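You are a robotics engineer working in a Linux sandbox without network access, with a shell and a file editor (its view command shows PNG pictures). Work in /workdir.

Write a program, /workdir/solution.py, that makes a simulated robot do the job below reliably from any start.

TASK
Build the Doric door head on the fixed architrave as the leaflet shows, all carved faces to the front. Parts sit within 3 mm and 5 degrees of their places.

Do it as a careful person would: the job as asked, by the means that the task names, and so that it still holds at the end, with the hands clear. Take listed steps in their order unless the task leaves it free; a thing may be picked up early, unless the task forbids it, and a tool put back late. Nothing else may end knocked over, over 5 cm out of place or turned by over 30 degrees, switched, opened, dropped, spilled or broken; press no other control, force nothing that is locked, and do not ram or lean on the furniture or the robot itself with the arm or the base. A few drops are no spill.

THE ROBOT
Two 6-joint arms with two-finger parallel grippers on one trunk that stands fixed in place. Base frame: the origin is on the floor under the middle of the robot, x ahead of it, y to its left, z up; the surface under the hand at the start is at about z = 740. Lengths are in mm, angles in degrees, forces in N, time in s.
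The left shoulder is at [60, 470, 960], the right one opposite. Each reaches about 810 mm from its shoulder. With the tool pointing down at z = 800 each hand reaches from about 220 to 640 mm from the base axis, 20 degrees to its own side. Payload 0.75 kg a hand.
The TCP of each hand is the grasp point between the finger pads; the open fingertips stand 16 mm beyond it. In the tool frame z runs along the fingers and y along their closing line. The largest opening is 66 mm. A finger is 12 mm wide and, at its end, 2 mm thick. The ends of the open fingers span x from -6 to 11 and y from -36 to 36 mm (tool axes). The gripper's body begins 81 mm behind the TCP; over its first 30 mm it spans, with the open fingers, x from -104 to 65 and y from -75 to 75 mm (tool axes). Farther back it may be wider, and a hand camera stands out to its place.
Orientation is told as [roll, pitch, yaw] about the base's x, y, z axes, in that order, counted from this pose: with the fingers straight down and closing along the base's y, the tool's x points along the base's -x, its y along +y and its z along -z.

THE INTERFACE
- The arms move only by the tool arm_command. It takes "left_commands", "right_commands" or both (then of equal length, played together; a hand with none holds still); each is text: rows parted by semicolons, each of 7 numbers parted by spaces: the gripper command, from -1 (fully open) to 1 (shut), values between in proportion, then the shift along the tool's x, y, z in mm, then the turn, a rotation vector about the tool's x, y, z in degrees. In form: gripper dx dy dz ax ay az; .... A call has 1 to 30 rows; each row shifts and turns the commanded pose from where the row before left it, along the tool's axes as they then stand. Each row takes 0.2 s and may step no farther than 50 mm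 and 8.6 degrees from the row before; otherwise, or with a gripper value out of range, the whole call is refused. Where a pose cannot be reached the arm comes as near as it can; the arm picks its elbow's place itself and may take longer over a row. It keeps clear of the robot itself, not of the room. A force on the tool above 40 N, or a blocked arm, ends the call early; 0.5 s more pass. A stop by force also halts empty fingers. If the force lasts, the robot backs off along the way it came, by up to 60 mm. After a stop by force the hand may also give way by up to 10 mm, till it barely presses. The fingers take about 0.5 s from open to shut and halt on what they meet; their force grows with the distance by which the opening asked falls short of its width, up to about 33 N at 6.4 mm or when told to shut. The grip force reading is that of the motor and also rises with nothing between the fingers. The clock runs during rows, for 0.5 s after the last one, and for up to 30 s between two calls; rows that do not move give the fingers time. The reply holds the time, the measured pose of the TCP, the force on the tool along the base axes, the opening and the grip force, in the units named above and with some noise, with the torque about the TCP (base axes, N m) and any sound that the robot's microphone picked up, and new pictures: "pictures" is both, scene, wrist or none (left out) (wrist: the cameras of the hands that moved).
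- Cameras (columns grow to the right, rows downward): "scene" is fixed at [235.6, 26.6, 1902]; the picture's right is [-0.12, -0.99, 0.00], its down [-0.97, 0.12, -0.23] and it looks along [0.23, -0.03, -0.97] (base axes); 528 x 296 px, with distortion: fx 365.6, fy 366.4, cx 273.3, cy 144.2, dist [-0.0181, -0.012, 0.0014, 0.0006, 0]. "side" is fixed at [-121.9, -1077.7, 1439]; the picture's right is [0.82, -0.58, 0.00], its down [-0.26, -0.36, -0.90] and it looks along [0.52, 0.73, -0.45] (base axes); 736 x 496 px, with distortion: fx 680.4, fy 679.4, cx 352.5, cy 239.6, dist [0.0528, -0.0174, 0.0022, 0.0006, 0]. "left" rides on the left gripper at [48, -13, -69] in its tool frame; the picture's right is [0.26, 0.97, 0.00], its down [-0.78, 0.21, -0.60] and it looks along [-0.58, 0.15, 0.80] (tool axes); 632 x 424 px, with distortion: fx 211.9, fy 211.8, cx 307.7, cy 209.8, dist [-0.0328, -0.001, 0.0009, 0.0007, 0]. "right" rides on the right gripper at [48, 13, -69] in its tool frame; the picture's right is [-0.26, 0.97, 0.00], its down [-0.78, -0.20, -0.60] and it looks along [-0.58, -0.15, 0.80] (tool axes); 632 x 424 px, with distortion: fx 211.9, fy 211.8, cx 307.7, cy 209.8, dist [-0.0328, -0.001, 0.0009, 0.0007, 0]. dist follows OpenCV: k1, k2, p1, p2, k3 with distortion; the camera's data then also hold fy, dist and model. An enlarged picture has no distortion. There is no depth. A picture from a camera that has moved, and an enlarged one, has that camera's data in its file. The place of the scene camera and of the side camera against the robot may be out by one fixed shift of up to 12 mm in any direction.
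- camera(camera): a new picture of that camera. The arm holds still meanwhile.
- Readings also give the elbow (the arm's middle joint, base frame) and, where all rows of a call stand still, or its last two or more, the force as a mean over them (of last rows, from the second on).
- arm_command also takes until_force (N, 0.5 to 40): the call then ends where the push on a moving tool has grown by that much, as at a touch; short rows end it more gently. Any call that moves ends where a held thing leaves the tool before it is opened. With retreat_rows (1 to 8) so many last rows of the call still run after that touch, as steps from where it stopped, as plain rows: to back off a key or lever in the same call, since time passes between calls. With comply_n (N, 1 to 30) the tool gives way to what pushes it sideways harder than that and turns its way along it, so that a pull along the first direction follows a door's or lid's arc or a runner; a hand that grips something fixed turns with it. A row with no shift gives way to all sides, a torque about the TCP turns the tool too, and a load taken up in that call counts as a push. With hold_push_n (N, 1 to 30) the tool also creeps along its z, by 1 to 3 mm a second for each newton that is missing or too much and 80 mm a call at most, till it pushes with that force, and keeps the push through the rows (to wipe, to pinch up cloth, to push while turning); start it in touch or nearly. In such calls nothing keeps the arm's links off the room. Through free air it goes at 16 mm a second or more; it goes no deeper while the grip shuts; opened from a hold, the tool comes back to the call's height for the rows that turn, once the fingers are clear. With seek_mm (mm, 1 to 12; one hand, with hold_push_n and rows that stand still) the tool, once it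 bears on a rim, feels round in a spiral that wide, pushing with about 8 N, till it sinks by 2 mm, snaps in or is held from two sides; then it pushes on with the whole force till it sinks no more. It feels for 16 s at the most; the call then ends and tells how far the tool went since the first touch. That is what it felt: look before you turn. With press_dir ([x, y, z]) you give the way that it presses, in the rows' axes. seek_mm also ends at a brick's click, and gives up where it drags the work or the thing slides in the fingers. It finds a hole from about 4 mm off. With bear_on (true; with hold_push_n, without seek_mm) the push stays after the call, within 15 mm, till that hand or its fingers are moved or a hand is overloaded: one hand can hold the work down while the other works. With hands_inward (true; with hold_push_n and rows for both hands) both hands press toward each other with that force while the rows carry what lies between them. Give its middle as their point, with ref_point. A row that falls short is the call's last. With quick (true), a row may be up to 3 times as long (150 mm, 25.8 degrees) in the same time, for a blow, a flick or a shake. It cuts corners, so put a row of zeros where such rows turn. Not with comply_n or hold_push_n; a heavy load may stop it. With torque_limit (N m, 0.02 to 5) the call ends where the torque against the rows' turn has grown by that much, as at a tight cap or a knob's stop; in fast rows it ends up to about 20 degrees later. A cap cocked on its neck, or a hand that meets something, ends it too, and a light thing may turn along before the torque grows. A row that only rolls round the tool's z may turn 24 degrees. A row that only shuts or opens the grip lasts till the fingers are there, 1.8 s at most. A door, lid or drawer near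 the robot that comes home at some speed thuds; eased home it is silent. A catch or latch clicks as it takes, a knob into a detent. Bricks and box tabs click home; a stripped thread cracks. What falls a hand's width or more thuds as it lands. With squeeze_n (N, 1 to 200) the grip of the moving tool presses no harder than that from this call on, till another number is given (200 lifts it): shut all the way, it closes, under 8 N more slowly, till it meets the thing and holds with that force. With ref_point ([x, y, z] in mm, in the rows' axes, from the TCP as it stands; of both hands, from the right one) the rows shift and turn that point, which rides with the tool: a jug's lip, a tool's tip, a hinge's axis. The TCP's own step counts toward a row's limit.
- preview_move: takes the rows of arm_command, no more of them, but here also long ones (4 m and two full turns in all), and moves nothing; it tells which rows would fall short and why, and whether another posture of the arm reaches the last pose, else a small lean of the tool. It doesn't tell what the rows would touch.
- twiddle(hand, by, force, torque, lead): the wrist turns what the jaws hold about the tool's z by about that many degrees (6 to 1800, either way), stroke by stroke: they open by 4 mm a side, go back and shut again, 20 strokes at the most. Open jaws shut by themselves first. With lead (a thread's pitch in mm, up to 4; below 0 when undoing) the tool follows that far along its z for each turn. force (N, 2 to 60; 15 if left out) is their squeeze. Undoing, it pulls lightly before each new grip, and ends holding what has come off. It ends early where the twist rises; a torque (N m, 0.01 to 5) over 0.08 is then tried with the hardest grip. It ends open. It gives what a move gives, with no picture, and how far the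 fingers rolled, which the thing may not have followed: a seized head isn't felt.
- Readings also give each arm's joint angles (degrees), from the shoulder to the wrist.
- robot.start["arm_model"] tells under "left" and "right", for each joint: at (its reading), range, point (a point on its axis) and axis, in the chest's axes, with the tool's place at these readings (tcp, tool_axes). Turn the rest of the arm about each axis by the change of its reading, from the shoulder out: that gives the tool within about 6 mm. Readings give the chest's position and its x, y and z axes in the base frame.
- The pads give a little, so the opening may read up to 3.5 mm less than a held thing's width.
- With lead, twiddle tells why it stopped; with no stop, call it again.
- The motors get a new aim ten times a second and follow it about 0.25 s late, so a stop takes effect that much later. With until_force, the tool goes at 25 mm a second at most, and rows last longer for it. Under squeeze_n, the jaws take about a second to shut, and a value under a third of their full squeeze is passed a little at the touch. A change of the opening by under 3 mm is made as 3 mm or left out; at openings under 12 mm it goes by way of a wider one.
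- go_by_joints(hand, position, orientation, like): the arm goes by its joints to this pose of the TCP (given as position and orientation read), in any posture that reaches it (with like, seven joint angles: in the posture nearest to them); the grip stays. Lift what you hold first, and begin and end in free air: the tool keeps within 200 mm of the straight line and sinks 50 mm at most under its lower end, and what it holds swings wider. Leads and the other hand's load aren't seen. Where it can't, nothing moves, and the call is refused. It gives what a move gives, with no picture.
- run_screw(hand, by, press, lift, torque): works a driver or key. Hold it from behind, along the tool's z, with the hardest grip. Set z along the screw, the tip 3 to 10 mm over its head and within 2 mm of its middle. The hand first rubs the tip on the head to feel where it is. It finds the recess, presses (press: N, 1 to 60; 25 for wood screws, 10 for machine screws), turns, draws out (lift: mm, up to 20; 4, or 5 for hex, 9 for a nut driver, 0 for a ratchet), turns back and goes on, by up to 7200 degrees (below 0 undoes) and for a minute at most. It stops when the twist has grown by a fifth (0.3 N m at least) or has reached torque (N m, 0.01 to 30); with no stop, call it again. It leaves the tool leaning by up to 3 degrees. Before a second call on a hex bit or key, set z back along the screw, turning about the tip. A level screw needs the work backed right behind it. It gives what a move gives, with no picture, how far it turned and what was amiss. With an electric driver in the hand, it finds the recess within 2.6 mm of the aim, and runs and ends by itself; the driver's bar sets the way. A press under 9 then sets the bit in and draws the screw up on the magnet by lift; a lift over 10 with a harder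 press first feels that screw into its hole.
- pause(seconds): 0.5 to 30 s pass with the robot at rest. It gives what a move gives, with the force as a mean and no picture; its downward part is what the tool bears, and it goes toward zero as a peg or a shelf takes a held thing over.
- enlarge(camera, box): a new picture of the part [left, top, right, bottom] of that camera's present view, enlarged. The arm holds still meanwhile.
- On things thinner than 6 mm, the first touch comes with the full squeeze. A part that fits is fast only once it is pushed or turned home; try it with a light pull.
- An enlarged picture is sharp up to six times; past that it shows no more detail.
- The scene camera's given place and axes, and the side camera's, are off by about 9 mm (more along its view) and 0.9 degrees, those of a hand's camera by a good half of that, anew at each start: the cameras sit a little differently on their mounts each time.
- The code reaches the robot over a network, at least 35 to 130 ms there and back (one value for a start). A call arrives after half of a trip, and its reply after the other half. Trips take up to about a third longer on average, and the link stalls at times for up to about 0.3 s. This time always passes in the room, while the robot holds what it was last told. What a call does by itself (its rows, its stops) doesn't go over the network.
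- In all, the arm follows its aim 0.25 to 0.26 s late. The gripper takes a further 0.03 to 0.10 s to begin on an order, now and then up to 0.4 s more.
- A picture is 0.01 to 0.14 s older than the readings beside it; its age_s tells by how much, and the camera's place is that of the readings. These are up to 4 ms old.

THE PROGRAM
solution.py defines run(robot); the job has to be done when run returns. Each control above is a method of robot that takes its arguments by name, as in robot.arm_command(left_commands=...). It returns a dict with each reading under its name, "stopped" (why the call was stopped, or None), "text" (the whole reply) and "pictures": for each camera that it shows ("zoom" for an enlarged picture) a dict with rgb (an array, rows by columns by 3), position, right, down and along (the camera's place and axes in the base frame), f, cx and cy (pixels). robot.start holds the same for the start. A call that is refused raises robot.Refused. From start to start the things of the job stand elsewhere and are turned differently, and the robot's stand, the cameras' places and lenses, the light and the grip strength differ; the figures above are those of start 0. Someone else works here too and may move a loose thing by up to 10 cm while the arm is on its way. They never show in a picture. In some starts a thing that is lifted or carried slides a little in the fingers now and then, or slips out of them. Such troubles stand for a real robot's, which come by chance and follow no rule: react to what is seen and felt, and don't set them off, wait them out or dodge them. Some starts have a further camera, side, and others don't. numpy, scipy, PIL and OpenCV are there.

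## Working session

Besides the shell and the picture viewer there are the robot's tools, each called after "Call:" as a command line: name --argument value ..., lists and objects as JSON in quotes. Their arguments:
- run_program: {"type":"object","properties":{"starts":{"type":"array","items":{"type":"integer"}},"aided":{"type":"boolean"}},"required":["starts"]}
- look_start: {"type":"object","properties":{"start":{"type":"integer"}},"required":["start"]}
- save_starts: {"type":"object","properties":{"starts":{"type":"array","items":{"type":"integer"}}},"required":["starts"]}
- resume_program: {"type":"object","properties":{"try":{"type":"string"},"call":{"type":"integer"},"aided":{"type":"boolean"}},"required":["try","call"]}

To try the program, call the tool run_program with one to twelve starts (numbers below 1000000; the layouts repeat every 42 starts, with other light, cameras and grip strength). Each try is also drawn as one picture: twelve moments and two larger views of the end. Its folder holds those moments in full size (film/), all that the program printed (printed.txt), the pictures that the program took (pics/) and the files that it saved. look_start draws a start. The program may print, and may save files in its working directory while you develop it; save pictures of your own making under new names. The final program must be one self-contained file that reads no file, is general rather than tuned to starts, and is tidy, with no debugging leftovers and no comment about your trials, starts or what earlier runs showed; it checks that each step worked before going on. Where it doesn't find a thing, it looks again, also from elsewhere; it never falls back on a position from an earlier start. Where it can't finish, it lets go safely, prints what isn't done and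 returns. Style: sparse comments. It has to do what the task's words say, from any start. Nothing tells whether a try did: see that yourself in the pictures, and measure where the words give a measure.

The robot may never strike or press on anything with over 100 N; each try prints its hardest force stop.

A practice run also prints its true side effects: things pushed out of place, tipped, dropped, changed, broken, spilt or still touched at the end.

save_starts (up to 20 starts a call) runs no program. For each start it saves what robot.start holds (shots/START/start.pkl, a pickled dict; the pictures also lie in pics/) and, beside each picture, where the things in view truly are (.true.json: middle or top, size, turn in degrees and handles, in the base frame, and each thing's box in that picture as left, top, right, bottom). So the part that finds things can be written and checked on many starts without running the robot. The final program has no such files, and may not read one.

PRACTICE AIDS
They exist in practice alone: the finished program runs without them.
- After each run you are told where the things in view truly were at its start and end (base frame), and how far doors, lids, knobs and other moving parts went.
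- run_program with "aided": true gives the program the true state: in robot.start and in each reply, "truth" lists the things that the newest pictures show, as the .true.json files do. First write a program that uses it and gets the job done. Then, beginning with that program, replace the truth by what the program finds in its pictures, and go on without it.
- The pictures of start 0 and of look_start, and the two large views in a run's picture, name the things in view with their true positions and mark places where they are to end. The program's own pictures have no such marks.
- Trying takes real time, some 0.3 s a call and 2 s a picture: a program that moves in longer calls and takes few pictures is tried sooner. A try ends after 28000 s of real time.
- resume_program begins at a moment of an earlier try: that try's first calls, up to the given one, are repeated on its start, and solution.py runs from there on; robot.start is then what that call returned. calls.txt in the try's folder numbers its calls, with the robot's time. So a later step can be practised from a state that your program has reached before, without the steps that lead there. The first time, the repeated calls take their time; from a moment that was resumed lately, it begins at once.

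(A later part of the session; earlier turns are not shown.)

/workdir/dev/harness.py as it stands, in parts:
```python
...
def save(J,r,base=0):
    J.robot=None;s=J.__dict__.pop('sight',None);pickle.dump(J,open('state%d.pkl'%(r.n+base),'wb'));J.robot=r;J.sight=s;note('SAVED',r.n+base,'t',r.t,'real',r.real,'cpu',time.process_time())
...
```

Call:
run_program --starts '[116,117,118,119,120,121,122,123]'

```text
start 116: the program ran to its end; ended at 1069 s after 668 calls; force stops 0; side effects: none; picture: runs/081_start116/film.png
truly, at the start (base frame, mm): grooved triglyph middle [457.0, -305.0, 779.0], turned -69.0 degrees; grooved triglyph middle [361.0, -322.0, 779.0], turned -113.0 degrees; grooved triglyph middle [533.0, -287.0, 779.0], turned -91.0 degrees; grooved triglyph middle [461.0, -405.0, 779.0], turned -66.0 degrees; rosette panel middle [643.0, -334.0, 773.0], turned -86.0 degrees; rosette panel middle [638.0, -432.0, 773.0], turned -107.0 degrees; rosette panel middle [710.0, -370.0, 773.0], turned -84.0 degrees; slotted dentil band middle [676.0, 256.0, 762.0], turned 4.0 degrees; dovetailed dentil middle [349.0, 90.0, 751.0], turned -117.0 degrees; dovetailed dentil middle [429.0, 169.0, 751.0], turned -61.0 degrees; dovetailed dentil middle [388.0, 21.0, 751.0], turned -83.0 degrees; dovetailed dentil middle [434.0, 78.0, 751.0], turned -110.0 degrees; dovetailed dentil middle [412.0, -43.0, 751.0], turned -66.0 degrees; dovetailed dentil middle [489.0, -87.0, 751.0], turned -76.0 degrees; dovetailed dentil middle [348.0, -48.0, 751.0], turned -81.0 degrees; dovetailed dentil middle [440.0, -222.0, 751.0], turned -67.0 degrees
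truly, at the end (base frame, mm): grooved triglyph middle [570.0, 151.0, 837.0], turned -90.0 degrees; grooved triglyph middle [570.0, -77.0, 837.0], turned -89.0 degrees; grooved triglyph middle [570.0, -191.0, 837.0], turned -90.0 degrees; grooved triglyph middle [570.0, 37.0, 837.0], turned -91.0 degrees; rosette panel middle [571.0, -134.0, 831.0], turned -90.0 degrees; rosette panel middle [570.0, -20.0, 831.0], turned -90.0 degrees; rosette panel middle [571.0, 94.0, 831.0], turned -90.0 degrees; slotted dentil band middle [360.0, -274.0, 762.0], turned -91.0 degrees; dovetailed dentil middle [302.0, 125.0, 751.0], turned -73.0 degrees; dovetailed dentil middle [431.0, 171.0, 751.0], turned -62.0 degrees; dovetailed dentil middle [285.0, -5.0, 751.0], turned 87.0 degrees; dovetailed dentil middle [442.0, 80.0, 751.0], turned -97.0 degrees; dovetailed dentil middle [456.0, -27.0, 751.0], turned 29.0 degrees; dovetailed dentil middle [489.0, -87.0, 751.0], turned -76.0 degrees; dovetailed dentil middle [451.0, -136.0, 751.0], turned 39.0 degrees; dovetailed dentil middle [440.0, -222.0, 751.0], turned -67.0 degrees
Setback: the triglyph is not where it was
Setback: the triglyph is not where it was
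Setback: a move was stopped: stopped in row 6 (left hand): the held thing left the tool; the commanded pose is now the measured one
Setback: a move was stopped: stopped in row 5 (left hand): the held thing left the tool; the commanded pose is now the measured one
Setback: test drop
Setback: a move was stopped: stopped in row 4 (left hand): the held thing left the tool; the commanded pose is now the measured one
Setback: test drop
Setback: test drop
Setback: test drop
Setback: test drop
Not seated: 1 x band, 8 x dentil, 1 x corona, 1 x crown

start 117: the program ran to its end; ended at 1248 s after 789 calls; force stops 0; side effects: none; picture: runs/081_start117/film.png
truly, at the start (base frame, mm): grooved triglyph middle [388.0, -248.0, 779.0], turned -103.0 degrees; grooved triglyph middle [441.0, -418.0, 779.0], turned -133.0 degrees; grooved triglyph middle [572.0, -301.0, 779.0], turned -92.0 degrees; grooved triglyph middle [551.0, -397.0, 779.0], turned -62.0 degrees; rosette panel middle [645.0, -213.0, 773.0], turned -127.0 degrees; rosette panel middle [638.0, -321.0, 773.0], turned -85.0 degrees; rosette panel middle [642.0, -414.0, 773.0], turned -80.0 degrees; slotted dentil band middle [645.0, 246.0, 762.0], turned 1.0 degrees; dovetailed dentil middle [376.0, 179.0, 751.0], turned -72.0 degrees; dovetailed dentil middle [361.0, 52.0, 751.0], turned -100.0 degrees; dovetailed dentil middle [388.0, -25.0, 751.0], turned -72.0 degrees; dovetailed dentil middle [506.0, -1.0, 751.0], turned -107.0 degrees; dovetailed dentil middle [427.0, 67.0, 751.0], turned -103.0 degrees; dovetailed dentil middle [450.0, -98.0, 751.0], turned -48.0 degrees; dovetailed dentil middle [390.0, -128.0, 751.0], turned -88.0 degrees; dovetailed dentil middle [504.0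, -162.0, 751.0], turned -81.0 degrees
truly, at the end (base frame, mm): grooved triglyph middle [570.0, 37.0, 837.0], turned -90.0 degrees; grooved triglyph middle [570.0, -77.0, 837.0], turned -90.0 degrees; grooved triglyph middle [570.0, -191.0, 837.0], turned -90.0 degrees; grooved triglyph middle [570.0, 151.0, 837.0], turned -90.0 degrees; rosette panel middle [570.0, -20.0, 831.0], turned -90.0 degrees; rosette panel middle [570.0, -134.0, 831.0], turned -90.0 degrees; rosette panel middle [570.0, 95.0, 831.0], turned -90.0 degrees; slotted dentil band middle [569.0, -19.0, 887.0], turned -90.0 degrees; dovetailed dentil middle [543.0, 156.0, 888.0], turned -90.0 degrees; dovetailed dentil middle [543.0, 56.0, 888.0], turned -90.0 degrees; dovetailed dentil middle [543.0, -194.0, 888.0], turned -90.0 degrees; dovetailed dentil middle [543.0, 6.0, 888.0], turned -90.0 degrees; dovetailed dentil middle [543.0, 106.0, 888.0], turned -90.0 degrees; dovetailed dentil middle [543.0, -144.0, 888.0], turned -90.0 degrees; dovetailed dentil middle [543.0, -94.0, 888.0], turned -90.0 degrees; dovetailed dentil middle [543.0, -44.0, 888.0], turned -90.0 degrees
Setback: a move was stopped: stopped in row 6 (right hand): the held thing left the tool; the commanded pose is now the measured one
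The door head is built.

start 118: the program ran to its end; ended at 1024 s after 643 calls; force stops 0; side effects: none; picture: runs/081_start118/film.png
truly, at the start (base frame, mm): grooved triglyph middle [334.0, -245.0, 779.0], turned -62.0 degrees; grooved triglyph middle [330.0, -358.0, 779.0], turned -73.0 degrees; grooved triglyph middle [472.0, -293.0, 779.0], turned -65.0 degrees; grooved triglyph middle [457.0, -423.0, 779.0], turned -61.0 degrees; rosette panel middle [626.0, -313.0, 773.0], turned -95.0 degrees; rosette panel middle [612.0, -443.0, 773.0], turned -91.0 degrees; rosette panel middle [693.0, -397.0, 773.0], turned -103.0 degrees; slotted dentil band middle [570.0, 260.0, 762.0], turned 0.0 degrees; dovetailed dentil middle [483.0, 193.0, 751.0], turned -101.0 degrees; dovetailed dentil middle [510.0, 85.0, 751.0], turned -93.0 degrees; dovetailed dentil middle [498.0, 136.0, 751.0], turned -94.0 degrees; dovetailed dentil middle [495.0, 15.0, 751.0], turned -48.0 degrees; dovetailed dentil middle [436.0, -19.0, 751.0], turned -75.0 degrees; dovetailed dentil middle [505.0, -161.0, 751.0], turned -88.0 degrees; dovetailed dentil middle [428.0, -145.0, 751.0], turned -77.0 degrees; dovetailed dentil middle [551.0, -286.0, 751.0], turned -121.0 degrees
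truly, at the end (base frame, mm): grooved triglyph middle [570.0, -191.0, 837.0], turned -90.0 degrees; grooved triglyph middle [570.0, 37.0, 837.0], turned -90.0 degrees; grooved triglyph middle [570.0, 151.0, 837.0], turned -90.0 degrees; grooved triglyph middle [570.0, -77.0, 837.0], turned -91.0 degrees; rosette panel middle [570.0, -135.0, 831.0], turned -90.0 degrees; rosette panel middle [571.0, -20.0, 831.0], turned -90.0 degrees; rosette panel middle [570.0, 95.0, 831.0], turned -90.0 degrees; slotted dentil band middle [204.0, 276.0, 762.0], turned -90.0 degrees; dovetailed dentil middle [468.0, 193.0, 754.0], turned -75.0 degrees; dovetailed dentil middle [510.0, 85.0, 751.0], turned -93.0 degrees; dovetailed dentil middle [498.0, 136.0, 751.0], turned -94.0 degrees; dovetailed dentil middle [495.0, 15.0, 751.0], turned -48.0 degrees; dovetailed dentil middle [450.0, 24.0, 751.0], turned -113.0 degrees; dovetailed dentil middle [505.0, -161.0, 751.0], turned -88.0 degrees; dovetailed dentil middle [376.0, 97.0, 751.0], turned 154.0 degrees; dovetailed dentil middle [551.0, -286.0, 751.0], turned -121.0 degrees
Setback: the triglyph is not where it was
Setback: test drop
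Setback: test drop
Setback: test drop
Setback: test drop
Setback: test drop
Setback: there is no place for the band
Setback: there is no place for the band
Setback: there is no place for the band
Setback: a move was stopped: stopped in row 19 (left hand): the arm was blocked (forearm on something outside); the commanded pose is now the measured one
Setback: there is no way for the right hand
Setback: there is no way for the right hand
Setback: test drop
Setback: no grasp is found for the band
Setback: no grasp is found for the band
Not seated: 1 x band, 8 x dentil, 1 x corona, 1 x crown

start 119: the program ran to its end; ended at 1377 s after 869 calls; force stops 0; side effects: none; picture: runs/081_start119/film.png
truly, at the start (base frame, mm): grooved triglyph middle [440.0, -338.0, 779.0], turned -70.0 degrees; grooved triglyph middle [392.0, -427.0, 779.0], turned -109.0 degrees; grooved triglyph middle [551.0, -291.0, 779.0], turned -84.0 degrees; grooved triglyph middle [556.0, -380.0, 779.0], turned -57.0 degrees; rosette panel middle [640.0, -276.0, 773.0], turned -66.0 degrees; rosette panel middle [645.0, -411.0, 773.0], turned -98.0 degrees; rosette panel middle [717.0, -306.0, 773.0], turned -97.0 degrees; slotted dentil band middle [700.0, 249.0, 762.0], turned 1.0 degrees; dovetailed dentil middle [382.0, 132.0, 751.0], turned -81.0 degrees; dovetailed dentil middle [446.0, 164.0, 751.0], turned -96.0 degrees; dovetailed dentil middle [440.0, 69.0, 751.0], turned -85.0 degrees; dovetailed dentil middle [458.0, 6.0, 751.0], turned -96.0 degrees; dovetailed dentil middle [495.0, -54.0, 751.0], turned -104.0 degrees; dovetailed dentil middle [427.0, -80.0, 751.0], turned -94.0 degrees; dovetailed dentil middle [369.0, -47.0, 751.0], turned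 -73.0 degrees; dovetailed dentil middle [462.0, -264.0, 751.0], turned -103.0 degrees
truly, at the end (base frame, mm): grooved triglyph middle [570.0, 37.0, 837.0], turned -90.0 degrees; grooved triglyph middle [570.0, 151.0, 837.0], turned -90.0 degrees; grooved triglyph middle [570.0, -191.0, 837.0], turned -90.0 degrees; grooved triglyph middle [570.0, -77.0, 837.0], turned -90.0 degrees; rosette panel middle [571.0, -134.0, 831.0], turned -90.0 degrees; rosette panel middle [571.0, -20.0, 831.0], turned -90.0 degrees; rosette panel middle [570.0, 95.0, 831.0], turned -90.0 degrees; slotted dentil band middle [569.0, -20.0, 886.0], turned -90.0 degrees; dovetailed dentil middle [543.0, 105.0, 888.0], turned -90.0 degrees; dovetailed dentil middle [543.0, 155.0, 888.0], turned -90.0 degrees; dovetailed dentil middle [543.0, 55.0, 888.0], turned -90.0 degrees; dovetailed dentil middle [543.0, 5.0, 888.0], turned -90.0 degrees; dovetailed dentil middle [543.0, -45.0, 888.0], turned -90.0 degrees; dovetailed dentil middle [544.0, -195.0, 888.0], turned -90.0 degrees; dovetailed dentil middle [543.0, -145.0, 888.0], turned -90.0 degrees; dovetailed dentil middle [543.0, -95.0, 888.0], turned -90.0 degrees
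Setback: a part has been moved
Setback: a move was stopped: stopped in row 5 (right hand): the held thing left the tool; the commanded pose is now the measured one
Setback: test drop
Setback: test drop
Setback: test drop
Setback: test drop
Setback: test drop
The door head is built.

start 120: the program ran to its end; ended at 1536 s after 970 calls; force stops 0; side effects: none; picture: runs/081_start120/film.png
truly, at the start (base frame, mm): grooved triglyph middle [356.0, -250.0, 779.0], turned -95.0 degrees; grooved triglyph middle [364.0, -413.0, 779.0], turned -108.0 degrees; grooved triglyph middle [429.0, -312.0, 779.0], turned -70.0 degrees; grooved triglyph middle [533.0, -425.0, 779.0], turned -87.0 degrees; rosette panel middle [619.0, -285.0, 773.0], turned -62.0 degrees; rosette panel middle [647.0, -471.0, 773.0], turned -97.0 degrees; rosette panel middle [713.0, -330.0, 773.0], turned -95.0 degrees; slotted dentil band middle [610.0, 251.0, 762.0], turned 1.0 degrees; dovetailed dentil middle [361.0, 120.0, 751.0], turned -116.0 degrees; dovetailed dentil middle [396.0, 12.0, 751.0], turned -118.0 degrees; dovetailed dentil middle [422.0, 72.0, 751.0], turned -61.0 degrees; dovetailed dentil middle [461.0, 0.0, 751.0], turned -102.0 degrees; dovetailed dentil middle [508.0, -108.0, 751.0], turned -103.0 degrees; dovetailed dentil middle [394.0, -104.0, 751.0], turned -85.0 degrees; dovetailed dentil middle [404.0, -151.0, 751.0], turned -103.0 degrees; dovetailed dentil middle [539.0, -260.0, 751.0], turned -87.0 degrees
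truly, at the end (base frame, mm): grooved triglyph middle [570.0, -77.0, 837.0], turned -90.0 degrees; grooved triglyph middle [570.0, 37.0, 837.0], turned -90.0 degrees; grooved triglyph middle [570.0, 151.0, 837.0], turned -90.0 degrees; grooved triglyph middle [570.0, -191.0, 837.0], turned -90.0 degrees; rosette panel middle [570.0, -134.0, 831.0], turned -90.0 degrees; rosette panel middle [571.0, -20.0, 831.0], turned -90.0 degrees; rosette panel middle [571.0, 94.0, 831.0], turned -90.0 degrees; slotted dentil band middle [569.0, -20.0, 886.0], turned -90.0 degrees; dovetailed dentil middle [543.0, 155.0, 888.0], turned -90.0 degrees; dovetailed dentil middle [543.0, 105.0, 888.0], turned -90.0 degrees; dovetailed dentil middle [543.0, -95.0, 888.0], turned -90.0 degrees; dovetailed dentil middle [543.0, 55.0, 888.0], turned -90.0 degrees; dovetailed dentil middle [543.0, -45.0, 888.0], turned -90.0 degrees; dovetailed dentil middle [543.0, -145.0, 888.0], turned -90.0 degrees; dovetailed dentil middle [543.0, -195.0, 888.0], turned -90.0 degrees; dovetailed dentil middle [543.0, 5.0, 888.0], turned -90.0 degrees
Setback: the panel is not where it was
Setback: a move was stopped: stopped in row 7 (right hand): the held thing left the tool; the commanded pose is now the measured one
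Setback: test drop
Setback: a move was stopped: stopped in row 25 (left hand): the held thing left the tool; the commanded pose is now the measured one
Setback: test drop
Setback: test drop
Setback: test drop
Setback: test drop
The door head is built.

start 121: the program ran to its end; ended at 1079 s after 690 calls; force stops 0; side effects: none; picture: runs/081_start121/film.png
truly, at the start (base frame, mm): grooved triglyph middle [383.0, -263.0, 779.0], turned -80.0 degrees; grooved triglyph middle [463.0, -359.0, 779.0], turned -88.0 degrees; grooved triglyph middle [537.0, -323.0, 779.0], turned -63.0 degrees; grooved triglyph middle [669.0, -376.0, 779.0], turned -63.0 degrees; rosette panel middle [677.0, -250.0, 773.0], turned -83.0 degrees; rosette panel middle [640.0, -471.0, 773.0], turned -107.0 degrees; rosette panel middle [605.0, -361.0, 773.0], turned -89.0 degrees; slotted dentil band middle [661.0, 283.0, 762.0], turned -1.0 degrees; dovetailed dentil middle [318.0, 68.0, 751.0], turned -115.0 degrees; dovetailed dentil middle [491.0, 193.0, 751.0], turned -122.0 degrees; dovetailed dentil middle [428.0, 100.0, 751.0], turned -104.0 degrees; dovetailed dentil middle [505.0, 34.0, 751.0], turned -86.0 degrees; dovetailed dentil middle [437.0, 28.0, 751.0], turned -69.0 degrees; dovetailed dentil middle [490.0, -80.0, 751.0], turned -53.0 degrees; dovetailed dentil middle [467.0, -141.0, 751.0], turned -74.0 degrees; dovetailed dentil middle [494.0, -239.0, 751.0], turned -112.0 degrees
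truly, at the end (base frame, mm): grooved triglyph middle [570.0, -191.0, 837.0], turned -90.0 degrees; grooved triglyph middle [570.0, -77.0, 837.0], turned -90.0 degrees; grooved triglyph middle [570.0, 151.0, 837.0], turned -90.0 degrees; grooved triglyph middle [570.0, 37.0, 837.0], turned -90.0 degrees; rosette panel middle [570.0, 94.0, 831.0], turned -90.0 degrees; rosette panel middle [571.0, -134.0, 831.0], turned -90.0 degrees; rosette panel middle [571.0, -20.0, 831.0], turned -90.0 degrees; slotted dentil band middle [449.0, -60.0, 761.0], turned -95.0 degrees; dovetailed dentil middle [361.0, 68.0, 751.0], turned -120.0 degrees; dovetailed dentil middle [459.0, 239.0, 751.0], turned 121.0 degrees; dovetailed dentil middle [281.0, 267.0, 751.0], turned -90.0 degrees; dovetailed dentil middle [505.0, 32.0, 751.0], turned -44.0 degrees; dovetailed dentil middle [384.0, 140.0, 751.0], turned -60.0 degrees; dovetailed dentil middle [360.0, -9.0, 751.0], turned -30.0 degrees; dovetailed dentil middle [355.0, 290.0, 751.0], turned 0.0 degrees; dovetailed dentil middle [358.0, -110.0, 751.0], turned -30.0 degrees
Setback: a move was stopped: stopped in row 6 (right hand): the held thing left the tool; the commanded pose is now the measured one
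Setback: a move was stopped: stopped in row 6 (right hand): the held thing left the tool; the commanded pose is now the measured one
Setback: a move was stopped: stopped in row 6 (right hand): the held thing left the tool; the commanded pose is now the measured one
Setback: test drop
Setback: test drop
Setback: test drop
Setback: the band cannot be stood up
Setback: no grasp is found for the band
Setback: no grasp is found for the band
Not seated: 1 x band, 8 x dentil, 1 x corona, 1 x crown

start 122: the program ran to its end; ended at 1342 s after 900 calls; force stops 0; side effects: none; picture: runs/081_start122/film.png
truly, at the start (base frame, mm): grooved triglyph middle [455.0, -409.0, 779.0], turned -108.0 degrees; grooved triglyph middle [450.0, -539.0, 779.0], turned -81.0 degrees; grooved triglyph middle [549.0, -389.0, 779.0], turned -102.0 degrees; grooved triglyph middle [564.0, -563.0, 779.0], turned -105.0 degrees; rosette panel middle [706.0, -311.0, 773.0], turned -117.0 degrees; rosette panel middle [640.0, -523.0, 773.0], turned -63.0 degrees; rosette panel middle [619.0, -382.0, 773.0], turned -73.0 degrees; slotted dentil band middle [692.0, 121.0, 762.0], turned -7.0 degrees; dovetailed dentil middle [403.0, 28.0, 751.0], turned -56.0 degrees; dovetailed dentil middle [368.0, -66.0, 751.0], turned -106.0 degrees; dovetailed dentil middle [389.0, -144.0, 751.0], turned -96.0 degrees; dovetailed dentil middle [505.0, -47.0, 751.0], turned -98.0 degrees; dovetailed dentil middle [429.0, -80.0, 751.0], turned -69.0 degrees; dovetailed dentil middle [496.0, -112.0, 751.0], turned -82.0 degrees; dovetailed dentil middle [439.0, -254.0, 751.0], turned -78.0 degrees; dovetailed dentil middle [345.0, -292.0, 751.0], turned -104.0 degrees
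truly, at the end (base frame, mm): grooved triglyph middle [570.0, -177.0, 837.0], turned -90.0 degrees; grooved triglyph middle [570.0, 51.0, 837.0], turned -90.0 degrees; grooved triglyph middle [570.0, -291.0, 837.0], turned -90.0 degrees; grooved triglyph middle [570.0, -63.0, 837.0], turned -90.0 degrees; rosette panel middle [570.0, -6.0, 831.0], turned -90.0 degrees; rosette panel middle [570.0, -120.0, 831.0], turned -90.0 degrees; rosette panel middle [570.0, -234.0, 831.0], turned -90.0 degrees; slotted dentil band middle [569.0, -120.0, 886.0], turned -90.0 degrees; dovetailed dentil middle [543.0, 55.0, 888.0], turned -90.0 degrees; dovetailed dentil middle [543.0, 5.0, 888.0], turned -90.0 degrees; dovetailed dentil middle [543.0, -245.0, 888.0], turned -90.0 degrees; dovetailed dentil middle [543.0, -45.0, 888.0], turned -90.0 degrees; dovetailed dentil middle [543.0, -195.0, 888.0], turned -90.0 degrees; dovetailed dentil middle [543.0, -95.0, 888.0], turned -90.0 degrees; dovetailed dentil middle [543.0, -145.0, 888.0], turned -90.0 degrees; dovetailed dentil middle [544.0, -295.0, 888.0], turned -90.0 degrees
Setback: test drop
Setback: test drop
Setback: test drop
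Setback: test drop
Setback: there is no way for the crown
Setback: there is no way for the crown
Setback: a move was stopped: stopped in row 5 (right hand): the held thing left the tool; the commanded pose is now the measured one
The door head is built.

start 123: the program ran to its end; ended at 1303 s after 896 calls; force stops 0; side effects: none; picture: runs/081_start123/film.png
truly, at the start (base frame, mm): grooved triglyph middle [473.0, -304.0, 779.0], turned -112.0 degrees; grooved triglyph middle [373.0, -420.0, 779.0], turned -114.0 degrees; grooved triglyph middle [552.0, -315.0, 779.0], turned -103.0 degrees; grooved triglyph middle [653.0, -441.0, 779.0], turned -65.0 degrees; rosette panel middle [694.0, -229.0, 773.0], turned -113.0 degrees; rosette panel middle [630.0, -352.0, 773.0], turned -63.0 degrees; rosette panel middle [702.0, -351.0, 773.0], turned -104.0 degrees; slotted dentil band middle [670.0, 272.0, 762.0], turned -5.0 degrees; dovetailed dentil middle [372.0, 180.0, 751.0], turned -58.0 degrees; dovetailed dentil middle [378.0, 114.0, 751.0], turned -105.0 degrees; dovetailed dentil middle [461.0, 124.0, 751.0], turned -81.0 degrees; dovetailed dentil middle [510.0, 121.0, 751.0], turned -114.0 degrees; dovetailed dentil middle [440.0, 61.0, 751.0], turned -104.0 degrees; dovetailed dentil middle [480.0, -34.0, 751.0], turned -84.0 degrees; dovetailed dentil middle [422.0, -51.0, 751.0], turned -104.0 degrees; dovetailed dentil middle [461.0, -131.0, 751.0], turned -111.0 degrees
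truly, at the end (base frame, mm): grooved triglyph middle [570.0, -191.0, 837.0], turned -90.0 degrees; grooved triglyph middle [570.0, 37.0, 837.0], turned -90.0 degrees; grooved triglyph middle [570.0, 151.0, 837.0], turned -90.0 degrees; grooved triglyph middle [570.0, -77.0, 837.0], turned -90.0 degrees; rosette panel middle [571.0, -135.0, 831.0], turned -90.0 degrees; rosette panel middle [571.0, -20.0, 831.0], turned -90.0 degrees; rosette panel middle [570.0, 93.0, 831.0], turned -90.0 degrees; slotted dentil band middle [569.0, -21.0, 886.0], turned -90.0 degrees; dovetailed dentil middle [544.0, 154.0, 888.0], turned -90.0 degrees; dovetailed dentil middle [544.0, 104.0, 888.0], turned -90.0 degrees; dovetailed dentil middle [544.0, 4.0, 888.0], turned -90.0 degrees; dovetailed dentil middle [543.0, -46.0, 888.0], turned -90.0 degrees; dovetailed dentil middle [544.0, 54.0, 888.0], turned -90.0 degrees; dovetailed dentil middle [543.0, -196.0, 888.0], turned -90.0 degrees; dovetailed dentil middle [543.0, -146.0, 888.0], turned -90.0 degrees; dovetailed dentil middle [543.0, -96.0, 888.0], turned -90.0 degrees
Setback: the triglyph is not where it was
Setback: the dentil cannot be seated as it is held
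Setback: test drop
Setback: a move was stopped: stopped in row 6 (right hand): the held thing left the tool; the commanded pose is now the measured one
Setback: test drop
The door head is built.
```

```bash
cd /workdir; for r in runs/081_*; do echo == $r; cut -c1-130 $r/log.txt | grep -E "DROPPED|STAND|SETB|DONE|Error" | grep -v "test drop"; done
```

```text
== runs/081_start116
SETBACK 50 the triglyph is not where it was
SETBACK 135 the triglyph is not where it was
SETBACK 223 in row 6 (left hand): the held thing left the tool; the commanded pose is now the measured one
SETBACK 410 in row 5 (left hand): the held thing left the tool; the commanded pose is now the measured one
DROPPED band [317.1 -12.9 871.5] 190 197
SETBACK 486 in row 4 (left hand): the held thing left the tool; the commanded pose is now the measured one
DROPPED band [291.2  -3.3 800.8] 1 7
DROPPED band [295.7 -10.4 802.3] 1 5
DROPPED band [479.9 -28.5 927.9] 12 23
DROPPED band [404.1  15.3 835. ] 9 18
STAND UP 0.85 26 7.95 [ 353.2 -280.   752.3] [-0. -1.  0.]
DONE {'triglyph': 0, 'panel': 0, 'band': 1, 'dentil': 8, 'corona': 1, 'crown': 1}
== runs/081_start117
SETBACK 83 in row 6 (right hand): the held thing left the tool; the commanded pose is now the measured one
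DONE {'triglyph': 0, 'panel': 0, 'band': 0, 'dentil': 0, 'corona': 0, 'crown': 0}
== runs/081_start118
SETBACK 127 the triglyph is not where it was
DROPPED band [425.6  62.  924.8] 67 108
STAND UP 0.84 143 5.16 [353.2  80.  752.3] [-0. -1.  0.]
DROPPED band [408.4  60.8 902.9] 6 24
DROPPED band [374.   75.3 808.8] 9 13
DROPPED band [471.3  27.3 930.4] 9 18
DROPPED band [457.3 -45.6 918. ] 7 24
SETBACK 501 there is no place for the band
SETBACK 503 there is no place for the band
SETBACK 505 there is no place for the band
SETBACK 535 in row 19 (left hand): the arm was blocked (forearm on something outside); the commanded pose is now the measu
SETBACK 560 there is no way for the right hand
SETBACK 574 there is no way for the right hand
DROPPED band [ 218.6  108.6 1068.3] 31 104
SETBACK 621 no grasp is found for the band
SETBACK 640 no grasp is found for the band
DONE {'triglyph': 0, 'panel': 0, 'band': 1, 'dentil': 8, 'corona': 1, 'crown': 1}
== runs/081_start119
SETBACK 156 a part has been moved
SETBACK 360 in row 5 (right hand): the held thing left the tool; the commanded pose is now the measured one
DROPPED band [318.  -20.  825.8] 2 12
DROPPED corona [490.  -24.9 953.9] 14 24
DROPPED corona [443.  -39.  804.2] 13 18
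DROPPED crown [406.8 -25.4 957.9] 9 21
DROPPED crown [428.3 -25.3 787.5] 18 19
DONE {'triglyph': 0, 'panel': 0, 'band': 0, 'dentil': 0, 'corona': 0, 'crown': 0}
== runs/081_start120
SETBACK 265 the panel is not where it was
SETBACK 379 in row 7 (right hand): the held thing left the tool; the commanded pose is now the measured one
DROPPED band [306.8 -15.5 780.7] 1 7
SETBACK 703 in row 25 (left hand): the held thing left the tool; the commanded pose is now the measured one
DROPPED corona [554.2  -5.9 949.3] 18 22
DROPPED corona [511.9  -7.5 951.5] 10 15
DROPPED corona [456.9 -15.1 804.1] 10 14
DROPPED corona [456.7  -6.7 824.7] 2 14
DONE {'triglyph': 0, 'panel': 0, 'band': 0, 'dentil': 0, 'corona': 0, 'crown': 0}
== runs/081_start121
SETBACK 89 in row 6 (right hand): the held thing left the tool; the commanded pose is now the measured one
SETBACK 181 in row 6 (right hand): the held thing left the tool; the commanded pose is now the measured one
SETBACK 211 in row 6 (right hand): the held thing left the tool; the commanded pose is now the measured one
DROPPED band [528.8 148.3 956.6] 62 121
DROPPED band [548.5  -4.7 927.9] 33 40
DROPPED band [526.3 -20.8 901.9] 8 22
STAND UP inf 36 inf [ 351.5 -286.6  752.3] [0.5 0.9 0. ]
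STAND UP inf 48 inf [ 351.5 -286.6  752.3] [0.5 0.9 0. ]
STAND UP inf 68 inf [ 351.5 -286.6  752.3] [0.5 0.9 0. ]
SETBACK 570 the band cannot be stood up
SETBACK 674 no grasp is found for the band
SETBACK 690 no grasp is found for the band
DONE {'triglyph': 0, 'panel': 0, 'band': 1, 'dentil': 8, 'corona': 1, 'crown': 1}
== runs/081_start122
DROPPED band [ 362.9 -121.   920.3] 8 31
DROPPED band [ 286.5 -162.6  786.4] 15 15
DROPPED corona [ 331.8 -113.2  862.8] 104 120
DROPPED crown [ 488.5 -118.3  967. ] 16 24
SETBACK 745 there is no way for the crown
SETBACK 785 there is no way for the crown
SETBACK 823 in row 5 (right hand): the held thing left the tool; the commanded pose is now the measured one
DONE {'triglyph': 0, 'panel': 0, 'band': 0, 'dentil': 0, 'corona': 0, 'crown': 0}
== runs/081_start123
SETBACK 129 the triglyph is not where it was
SETBACK 619 the dentil cannot be seated as it is held
DROPPED corona [361.1 -24.3 813.5] 105 110
SETBACK 733 in row 6 (right hand): the held thing left the tool; the commanded pose is now the measured one
DROPPED crown [434.4 115.9 986.6] 86 143
DONE {'triglyph': 0, 'panel': 0, 'band': 0, 'dentil': 0, 'corona': 0, 'crown': 0}
```

```bash
cd /workdir; awk '/DROPPED band \[457.3/{f=1} f' runs/081_start118/log.txt | grep -v -E "stays|still (dentil|tri|panel|cr|co)|settle|#|facing" | cut -c1-170 | head -70
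```

```text
DROPPED band [457.3 -45.6 918. ] 7 24
SETBACK 498 test drop
  look l blur 0.98 score 0.42 649 [ 0.3 -0.4 -0.  -0.  -0.   0. ] []
  refit band 0.23 90 [ 0.4  3.1 -9.3  3.5 -0.4  0.1]
  refit band 0.4 107 [ -3.2  17.2 -86.8  27.1  -1.2  -1.2]
SETBACK 501 there is no place for the band
  look l blur 0.62 score 0.43 674 [ 0.  -0.2 -0.1  0.   0.   0. ] ['d14']
  refit band 0.26 128 [ 2.3  2.9 -2.9  1.3 -0.5  0.5]
  refit band 0.44 118 [  2.5   6.5 -11.2   4.3  -0.6   0.5]
SETBACK 503 there is no place for the band
  look l blur 0.61 score 0.41 527 [ 0.  -0.  -0.1  0.   0.   0. ] ['d6']
  refit band 0.28 129 [ -2.5   8.6 -11.4   4.2  -0.   -1. ]
  refit band 0.42 135 [  0.1  12.1 -16.7   6.4   0.1   0. ]
SETBACK 505 there is no place for the band
  look l blur 0.68 score 0.33 450 [ 0.1  0.1 -0.1  0.  -0.   0. ] ['d1']
  refit band 0.24 149 [-4.5 11.2 -9.8  4.   0.3 -1.7]
  refit band 0.5 157 [  0.6  22.2 -22.1   9.7  -0.2   0. ]
PUT band [300.  147.5 944.8] [ 69.3  69.3 -69.3]
  look l blur 0.94 score 0.39 549 [-0.1  0.   0.1  0.   0.  -0. ] []
  refit band 0.22 154 [-3.7 16.4  0.9  4.8  1.1 -0.6]
  refit band 0.55 149 [ 1.  35.3  3.8 10.9 -0.3 -0.4]
  look l blur 0.86 score 0.36 627 [-0.   0.1 -0.   0.   0.   0. ] []
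  refit band 0.54 136 [ 1.2  2.2  0.2  0.5 -0.   0.5]
  still band 0.5 2.8 0.6
  found dentil 0.36 [458.7  23.3 751.5] [   0.     0.  -114.6]
  found dentil 0.35 [386.6  97.9 751.5] [-174.8   43.    -0. ]
SAVED 533 t 872.3 real 527.6 cpu 101.75
SETBACK 535 in row 19 (left hand): the arm was blocked (forearm on something outside); the commanded pose is now the measu
  still band 0.53 2.04 2.68
SAVED 553 t 900.8 real 542.23 cpu 104.21
  look l blur 0.97 score 0.45 1117 [ 0.1  0.1  0.   0.  -0.  -0.1] []
  refit dentil 0.44 41 [-0.5 -0.2 -0.  -0.  -0.   1.3]
  refit dentil 0.51 280 [ 0.4 -0.4 -0.1 -0.   0.  -0.3]
SAVED 557 t 913.3 real 547.33 cpu 105.34
PLAN band [inf inf] [2.8 2. ]
PICK band [302.8 125.2 945. ] [('r', np.int64(165), np.float64(42.0), array([ 0.,  0., 26.]), array([ 0. ,  0.9, -0.4]))]
SETBACK 560 there is no way for the right hand
  still band 0.53 0.09 0.09
SAVED 573 t 924.8 real 556.14 cpu 110.03
PLAN band [inf inf] [2.8 2. ]
PICK band [302.8 125.2 945. ] [('r', np.int64(162), np.float64(42.0), array([ 0.,  0., 26.]), array([ 0. ,  0.9, -0.5]))]
SETBACK 574 there is no way for the right hand
  still band 0.54 0.04 0.08
SAVED 587 t 924.8 real 562.09 cpu 114.08
PLAN band [inf inf] [2.8 2. ]
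PICK band [302.8 125.2 945. ] [('r', np.int64(169), np.float64(42.0), array([ 0.,  0., 26.]), array([ 0. ,  1. , -0.3]))]
  look r blur 1.17 score 0.6 168 [ 0.2 -0.   0.1 -0.  -0.  -0. ] []
  refit band 0.44 290 [-0.  -1.4  0.7  0.2  0.1 -0.1]
  gaps [41.6]
  look r blur 1.11 score 0.58 234 [ 0.3 -0.1  0.1 -0.  -0.  -0.1] []
  refit band 0.49 266 [ 0.2 -0.7  0.7  0.8 -0.  -0.3]
PUT band [330.  -22.8 740. ] [  0.   0. -91.]
DROPPED band [ 218.6  108.6 1068.3] 31 104
SETBACK 600 test drop
  found band 0.64 [217.3 280.3 762.5] [  0.    0.1 -91. ]
SAVED 618 t 976.4 real 588.52 cpu 120.11
  look l blur 1.03 score 0.53 153 [-0.1  0.4 -0.4  0.1  0.1 -0. ] []
  refit band 0.02 334 [ 3.7 -5.2  0.  -0.  -0.  -6.2]
  refit band 0.26 271 [  1.3  -0.2  16.4  -2.3 -39.8  -0.8]
SAVED 620 t 987.5 real 592.55 cpu 121.85
PLAN band [inf inf] [2.8 2. ]
SETBACK 621 no grasp is found for the band
  still band 0.11 7.42 1.24
  found band 0.65 [217.3 280.3 762.5] [  0.    0.1 -91. ]
SAVED 637 t 1000.1 real 601.94 cpu 127.47
  look l blur 1.02 score 0.53 158 [-0.2  0.2 -0.2  0.1  0.1 -0. ] []
  refit band 0.02 352 [ 6.4 -5.4  0.  -0.  -0.  -5. ]
  refit band 0.27 268 [  0.6  -0.8  16.9  -2.3 -40.2  -0.8]
SAVED 639 t 1011.3 real 605.77 cpu 129.24
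PLAN band [inf inf] [2.8 2. ]
```

```bash
cd /workdir; awk '/DROPPED band \[526.3/{f=1} f' runs/081_start121/log.txt | grep -v -E "stays|still (dentil|tri|panel|cr|co)|settle|#|facing|look|gaps|refit dentil" | cut -c1-170 | head -90; ls runs/081_start121/*.jpg runs/081_start118/*.jpg
```

```text
DROPPED band [526.3 -20.8 901.9] 8 22
SETBACK 496 test drop
  found band 0.23 [443.8 -51.4 761. ] [-71.5 -65.8  65.8]
  found dentil 0.42 [256.1  45.4 751.5] [  0.    0.  -74.4]
  found dentil 0.4 [407.7 111.9 751.5] [  0.    0.  -94.9]
  found dentil 0.34 [ 348.2 -119.6  751.5] [  58.4 -170.2    0. ]
  found dentil 0.33 [300.9 -43.3 751.5] [ -28.5 -177.7   -0. ]
  found dentil 0.32 [ 281.6 -241.9  751.5] [ -0.    0.  -29.7]
  found dentil 0.32 [496.5  40.4 751.5] [  0.  -0. -45.]
SAVED 513 t 807.3 real 500.53 cpu 100.51
  refit band 0.2 681 [-2.8  0.8  0.  -0.  -0.  -0. ]
  refit band 0.45 600 [-5.6  1.1  6.8  2.7 32.9 -0. ]
SAVED 515 t 820.7 real 505.5 cpu 102.33
SAVED 519 t 832.4 real 511.06 cpu 102.75
SAVED 522 t 835.9 real 513.4 cpu 103.18
SAVED 526 t 846.9 real 518.88 cpu 103.66
SAVED 529 t 849.9 real 521.03 cpu 104.11
SAVED 532 t 853.5 real 523.49 cpu 104.49
SAVED 536 t 864.2 real 528.59 cpu 105.1
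STAND UP inf 36 inf [ 351.5 -286.6  752.3] [0.5 0.9 0. ]
PICK dentil [408.7 112.1 751.3] [('l', np.int64(25), np.float64(28.0), array([  0., -13.,  15.]), array([ 0., -0., -1.]))]
PUT dentil [279.1 275.  740. ] [  0.   0. -90.]
SAVED 552 t 884.9 real 541.54 cpu 106.95
STAND UP inf 48 inf [ 351.5 -286.6  752.3] [0.5 0.9 0. ]
PICK dentil [ 348.9 -119.3  751.4] [('l', np.int64(10), np.float64(28.0), array([  0., -13.,  15.]), array([ 0.4, -0.5, -0.8]))]
PUT dentil [350.  304.1 740. ] [0. 0. 0.]
SAVED 569 t 910.9 real 556.72 cpu 108.99
STAND UP inf 68 inf [ 351.5 -286.6  752.3] [0.5 0.9 0. ]
SETBACK 570 the band cannot be stood up
  still band 0.4 0.69 0.06
  found band 0.23 [444.8 -51.3 762.5] [ 121.8 -132.5   -0. ]
SAVED 585 t 921.1 real 564.79 cpu 114.35
  refit band 0.32 442 [-2.7  2.8 -0.   0.   0.   0. ]
  refit band 0.72 435 [ 1.4  2.9 -4.6  1.7 20.5 -0. ]
SAVED 587 t 930.9 real 568.5 cpu 116.12
PLAN band [inf inf] [1.4 1.3]
PICK dentil [256.3  45.7 751.4] [('l', np.int64(22), np.float64(28.0), array([  0., -13.,  15.]), array([-0.1, -0. , -1. ]))]
PUT dentil [378.5 152.  740. ] [  0.   0. -60.]
SAVED 604 t 961.5 real 586.87 cpu 119.51
PLAN band [inf inf] [1.4 1.3]
PICK dentil [302.1 -43.2 751.3] [('r', np.int64(25), np.float64(28.0), array([  0., -13.,  15.]), array([ 0., -0., -1.]))]
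PUT dentil [352.    3.5 740. ] [  0.   0. -30.]
SAVED 621 t 987.2 real 600.85 cpu 122.09
PLAN band [inf inf] [1.4 1.3]
PICK dentil [241.3 164.4 751.5] [('l', np.int64(30), np.float64(28.0), array([  0., -13.,  15.]), array([-0.2, -0.2, -1. ]))]
PUT dentil [446.5 248.  740. ] [  0.   0. 120.]
SAVED 639 t 1017.5 real 617.5 cpu 124.45
PLAN band [inf inf] [1.4 1.3]
PICK dentil [309.9  77.2 751.5] [('l', np.int64(25), np.float64(28.0), array([  0., -13.,  15.]), array([ 0.,  0., -1.]))]
PUT dentil [353.5  73.  740. ] [   0.    0. -120.]
SAVED 655 t 1039.8 real 630.23 cpu 127.13
PLAN band [inf inf] [1.4 1.3]
PICK dentil [ 283.  -241.7  751.4] [('r', np.int64(25), np.float64(28.0), array([  0., -13.,  15.]), array([ 0., -0., -1.]))]
PUT dentil [352.  -96.5 740. ] [  0.   0. -30.]
SAVED 673 t 1067.2 real 645.68 cpu 129.83
PLAN band [inf inf] [1.4 1.3]
SETBACK 674 no grasp is found for the band
  still band 0.8 5.12 0.09
SAVED 689 t 1076.2 real 654.05 cpu 132.79
PLAN band [inf inf] [1.4 1.3]
SETBACK 690 no grasp is found for the band
DONE {'triglyph': 0, 'panel': 0, 'band': 1, 'dentil': 8, 'corona': 1, 'crown': 1}
SAVED 690 t 1076.2 real 655.07 cpu 134.0
runs/081_start118/survey143.jpg
runs/081_start118/survey19.jpg
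runs/081_start118/survey364.jpg
runs/081_start118/survey399.jpg
runs/081_start118/survey439.jpg
runs/081_start118/survey482.jpg
runs/081_start118/survey533.jpg
runs/081_start118/survey553.jpg
runs/081_start118/survey573.jpg
runs/081_start118/survey587.jpg
runs/081_start118/survey618.jpg
runs/081_start118/survey637.jpg
runs/081_start121/survey115.jpg
runs/081_start121/survey17.jpg
runs/081_start121/survey199.jpg
runs/081_start121/survey229.jpg
runs/081_start121/survey468.jpg
runs/081_start121/survey513.jpg
runs/081_start121/survey585.jpg
runs/081_start121/survey689.jpg
```

```bash
cd /workdir; python - <<'E'
from PIL import Image,ImageDraw
ps=['081_start118/survey533.jpg','081_start118/survey618.jpg','081_start121/survey513.jpg','081_start121/survey689.jpg']
W=Image.new('RGB',(1800,1200))
for i,p in enumerate(ps):
    W.paste(Image.open('runs/'+p).crop((150,300,1050,900)),(900*(i%2),600*(i//2)));ImageDraw.Draw(W).text((900*(i%2)+4,600*(i//2)+4),p,fill='yellow')
W.save('v/m.png')
E
```

```text
(no output)
```

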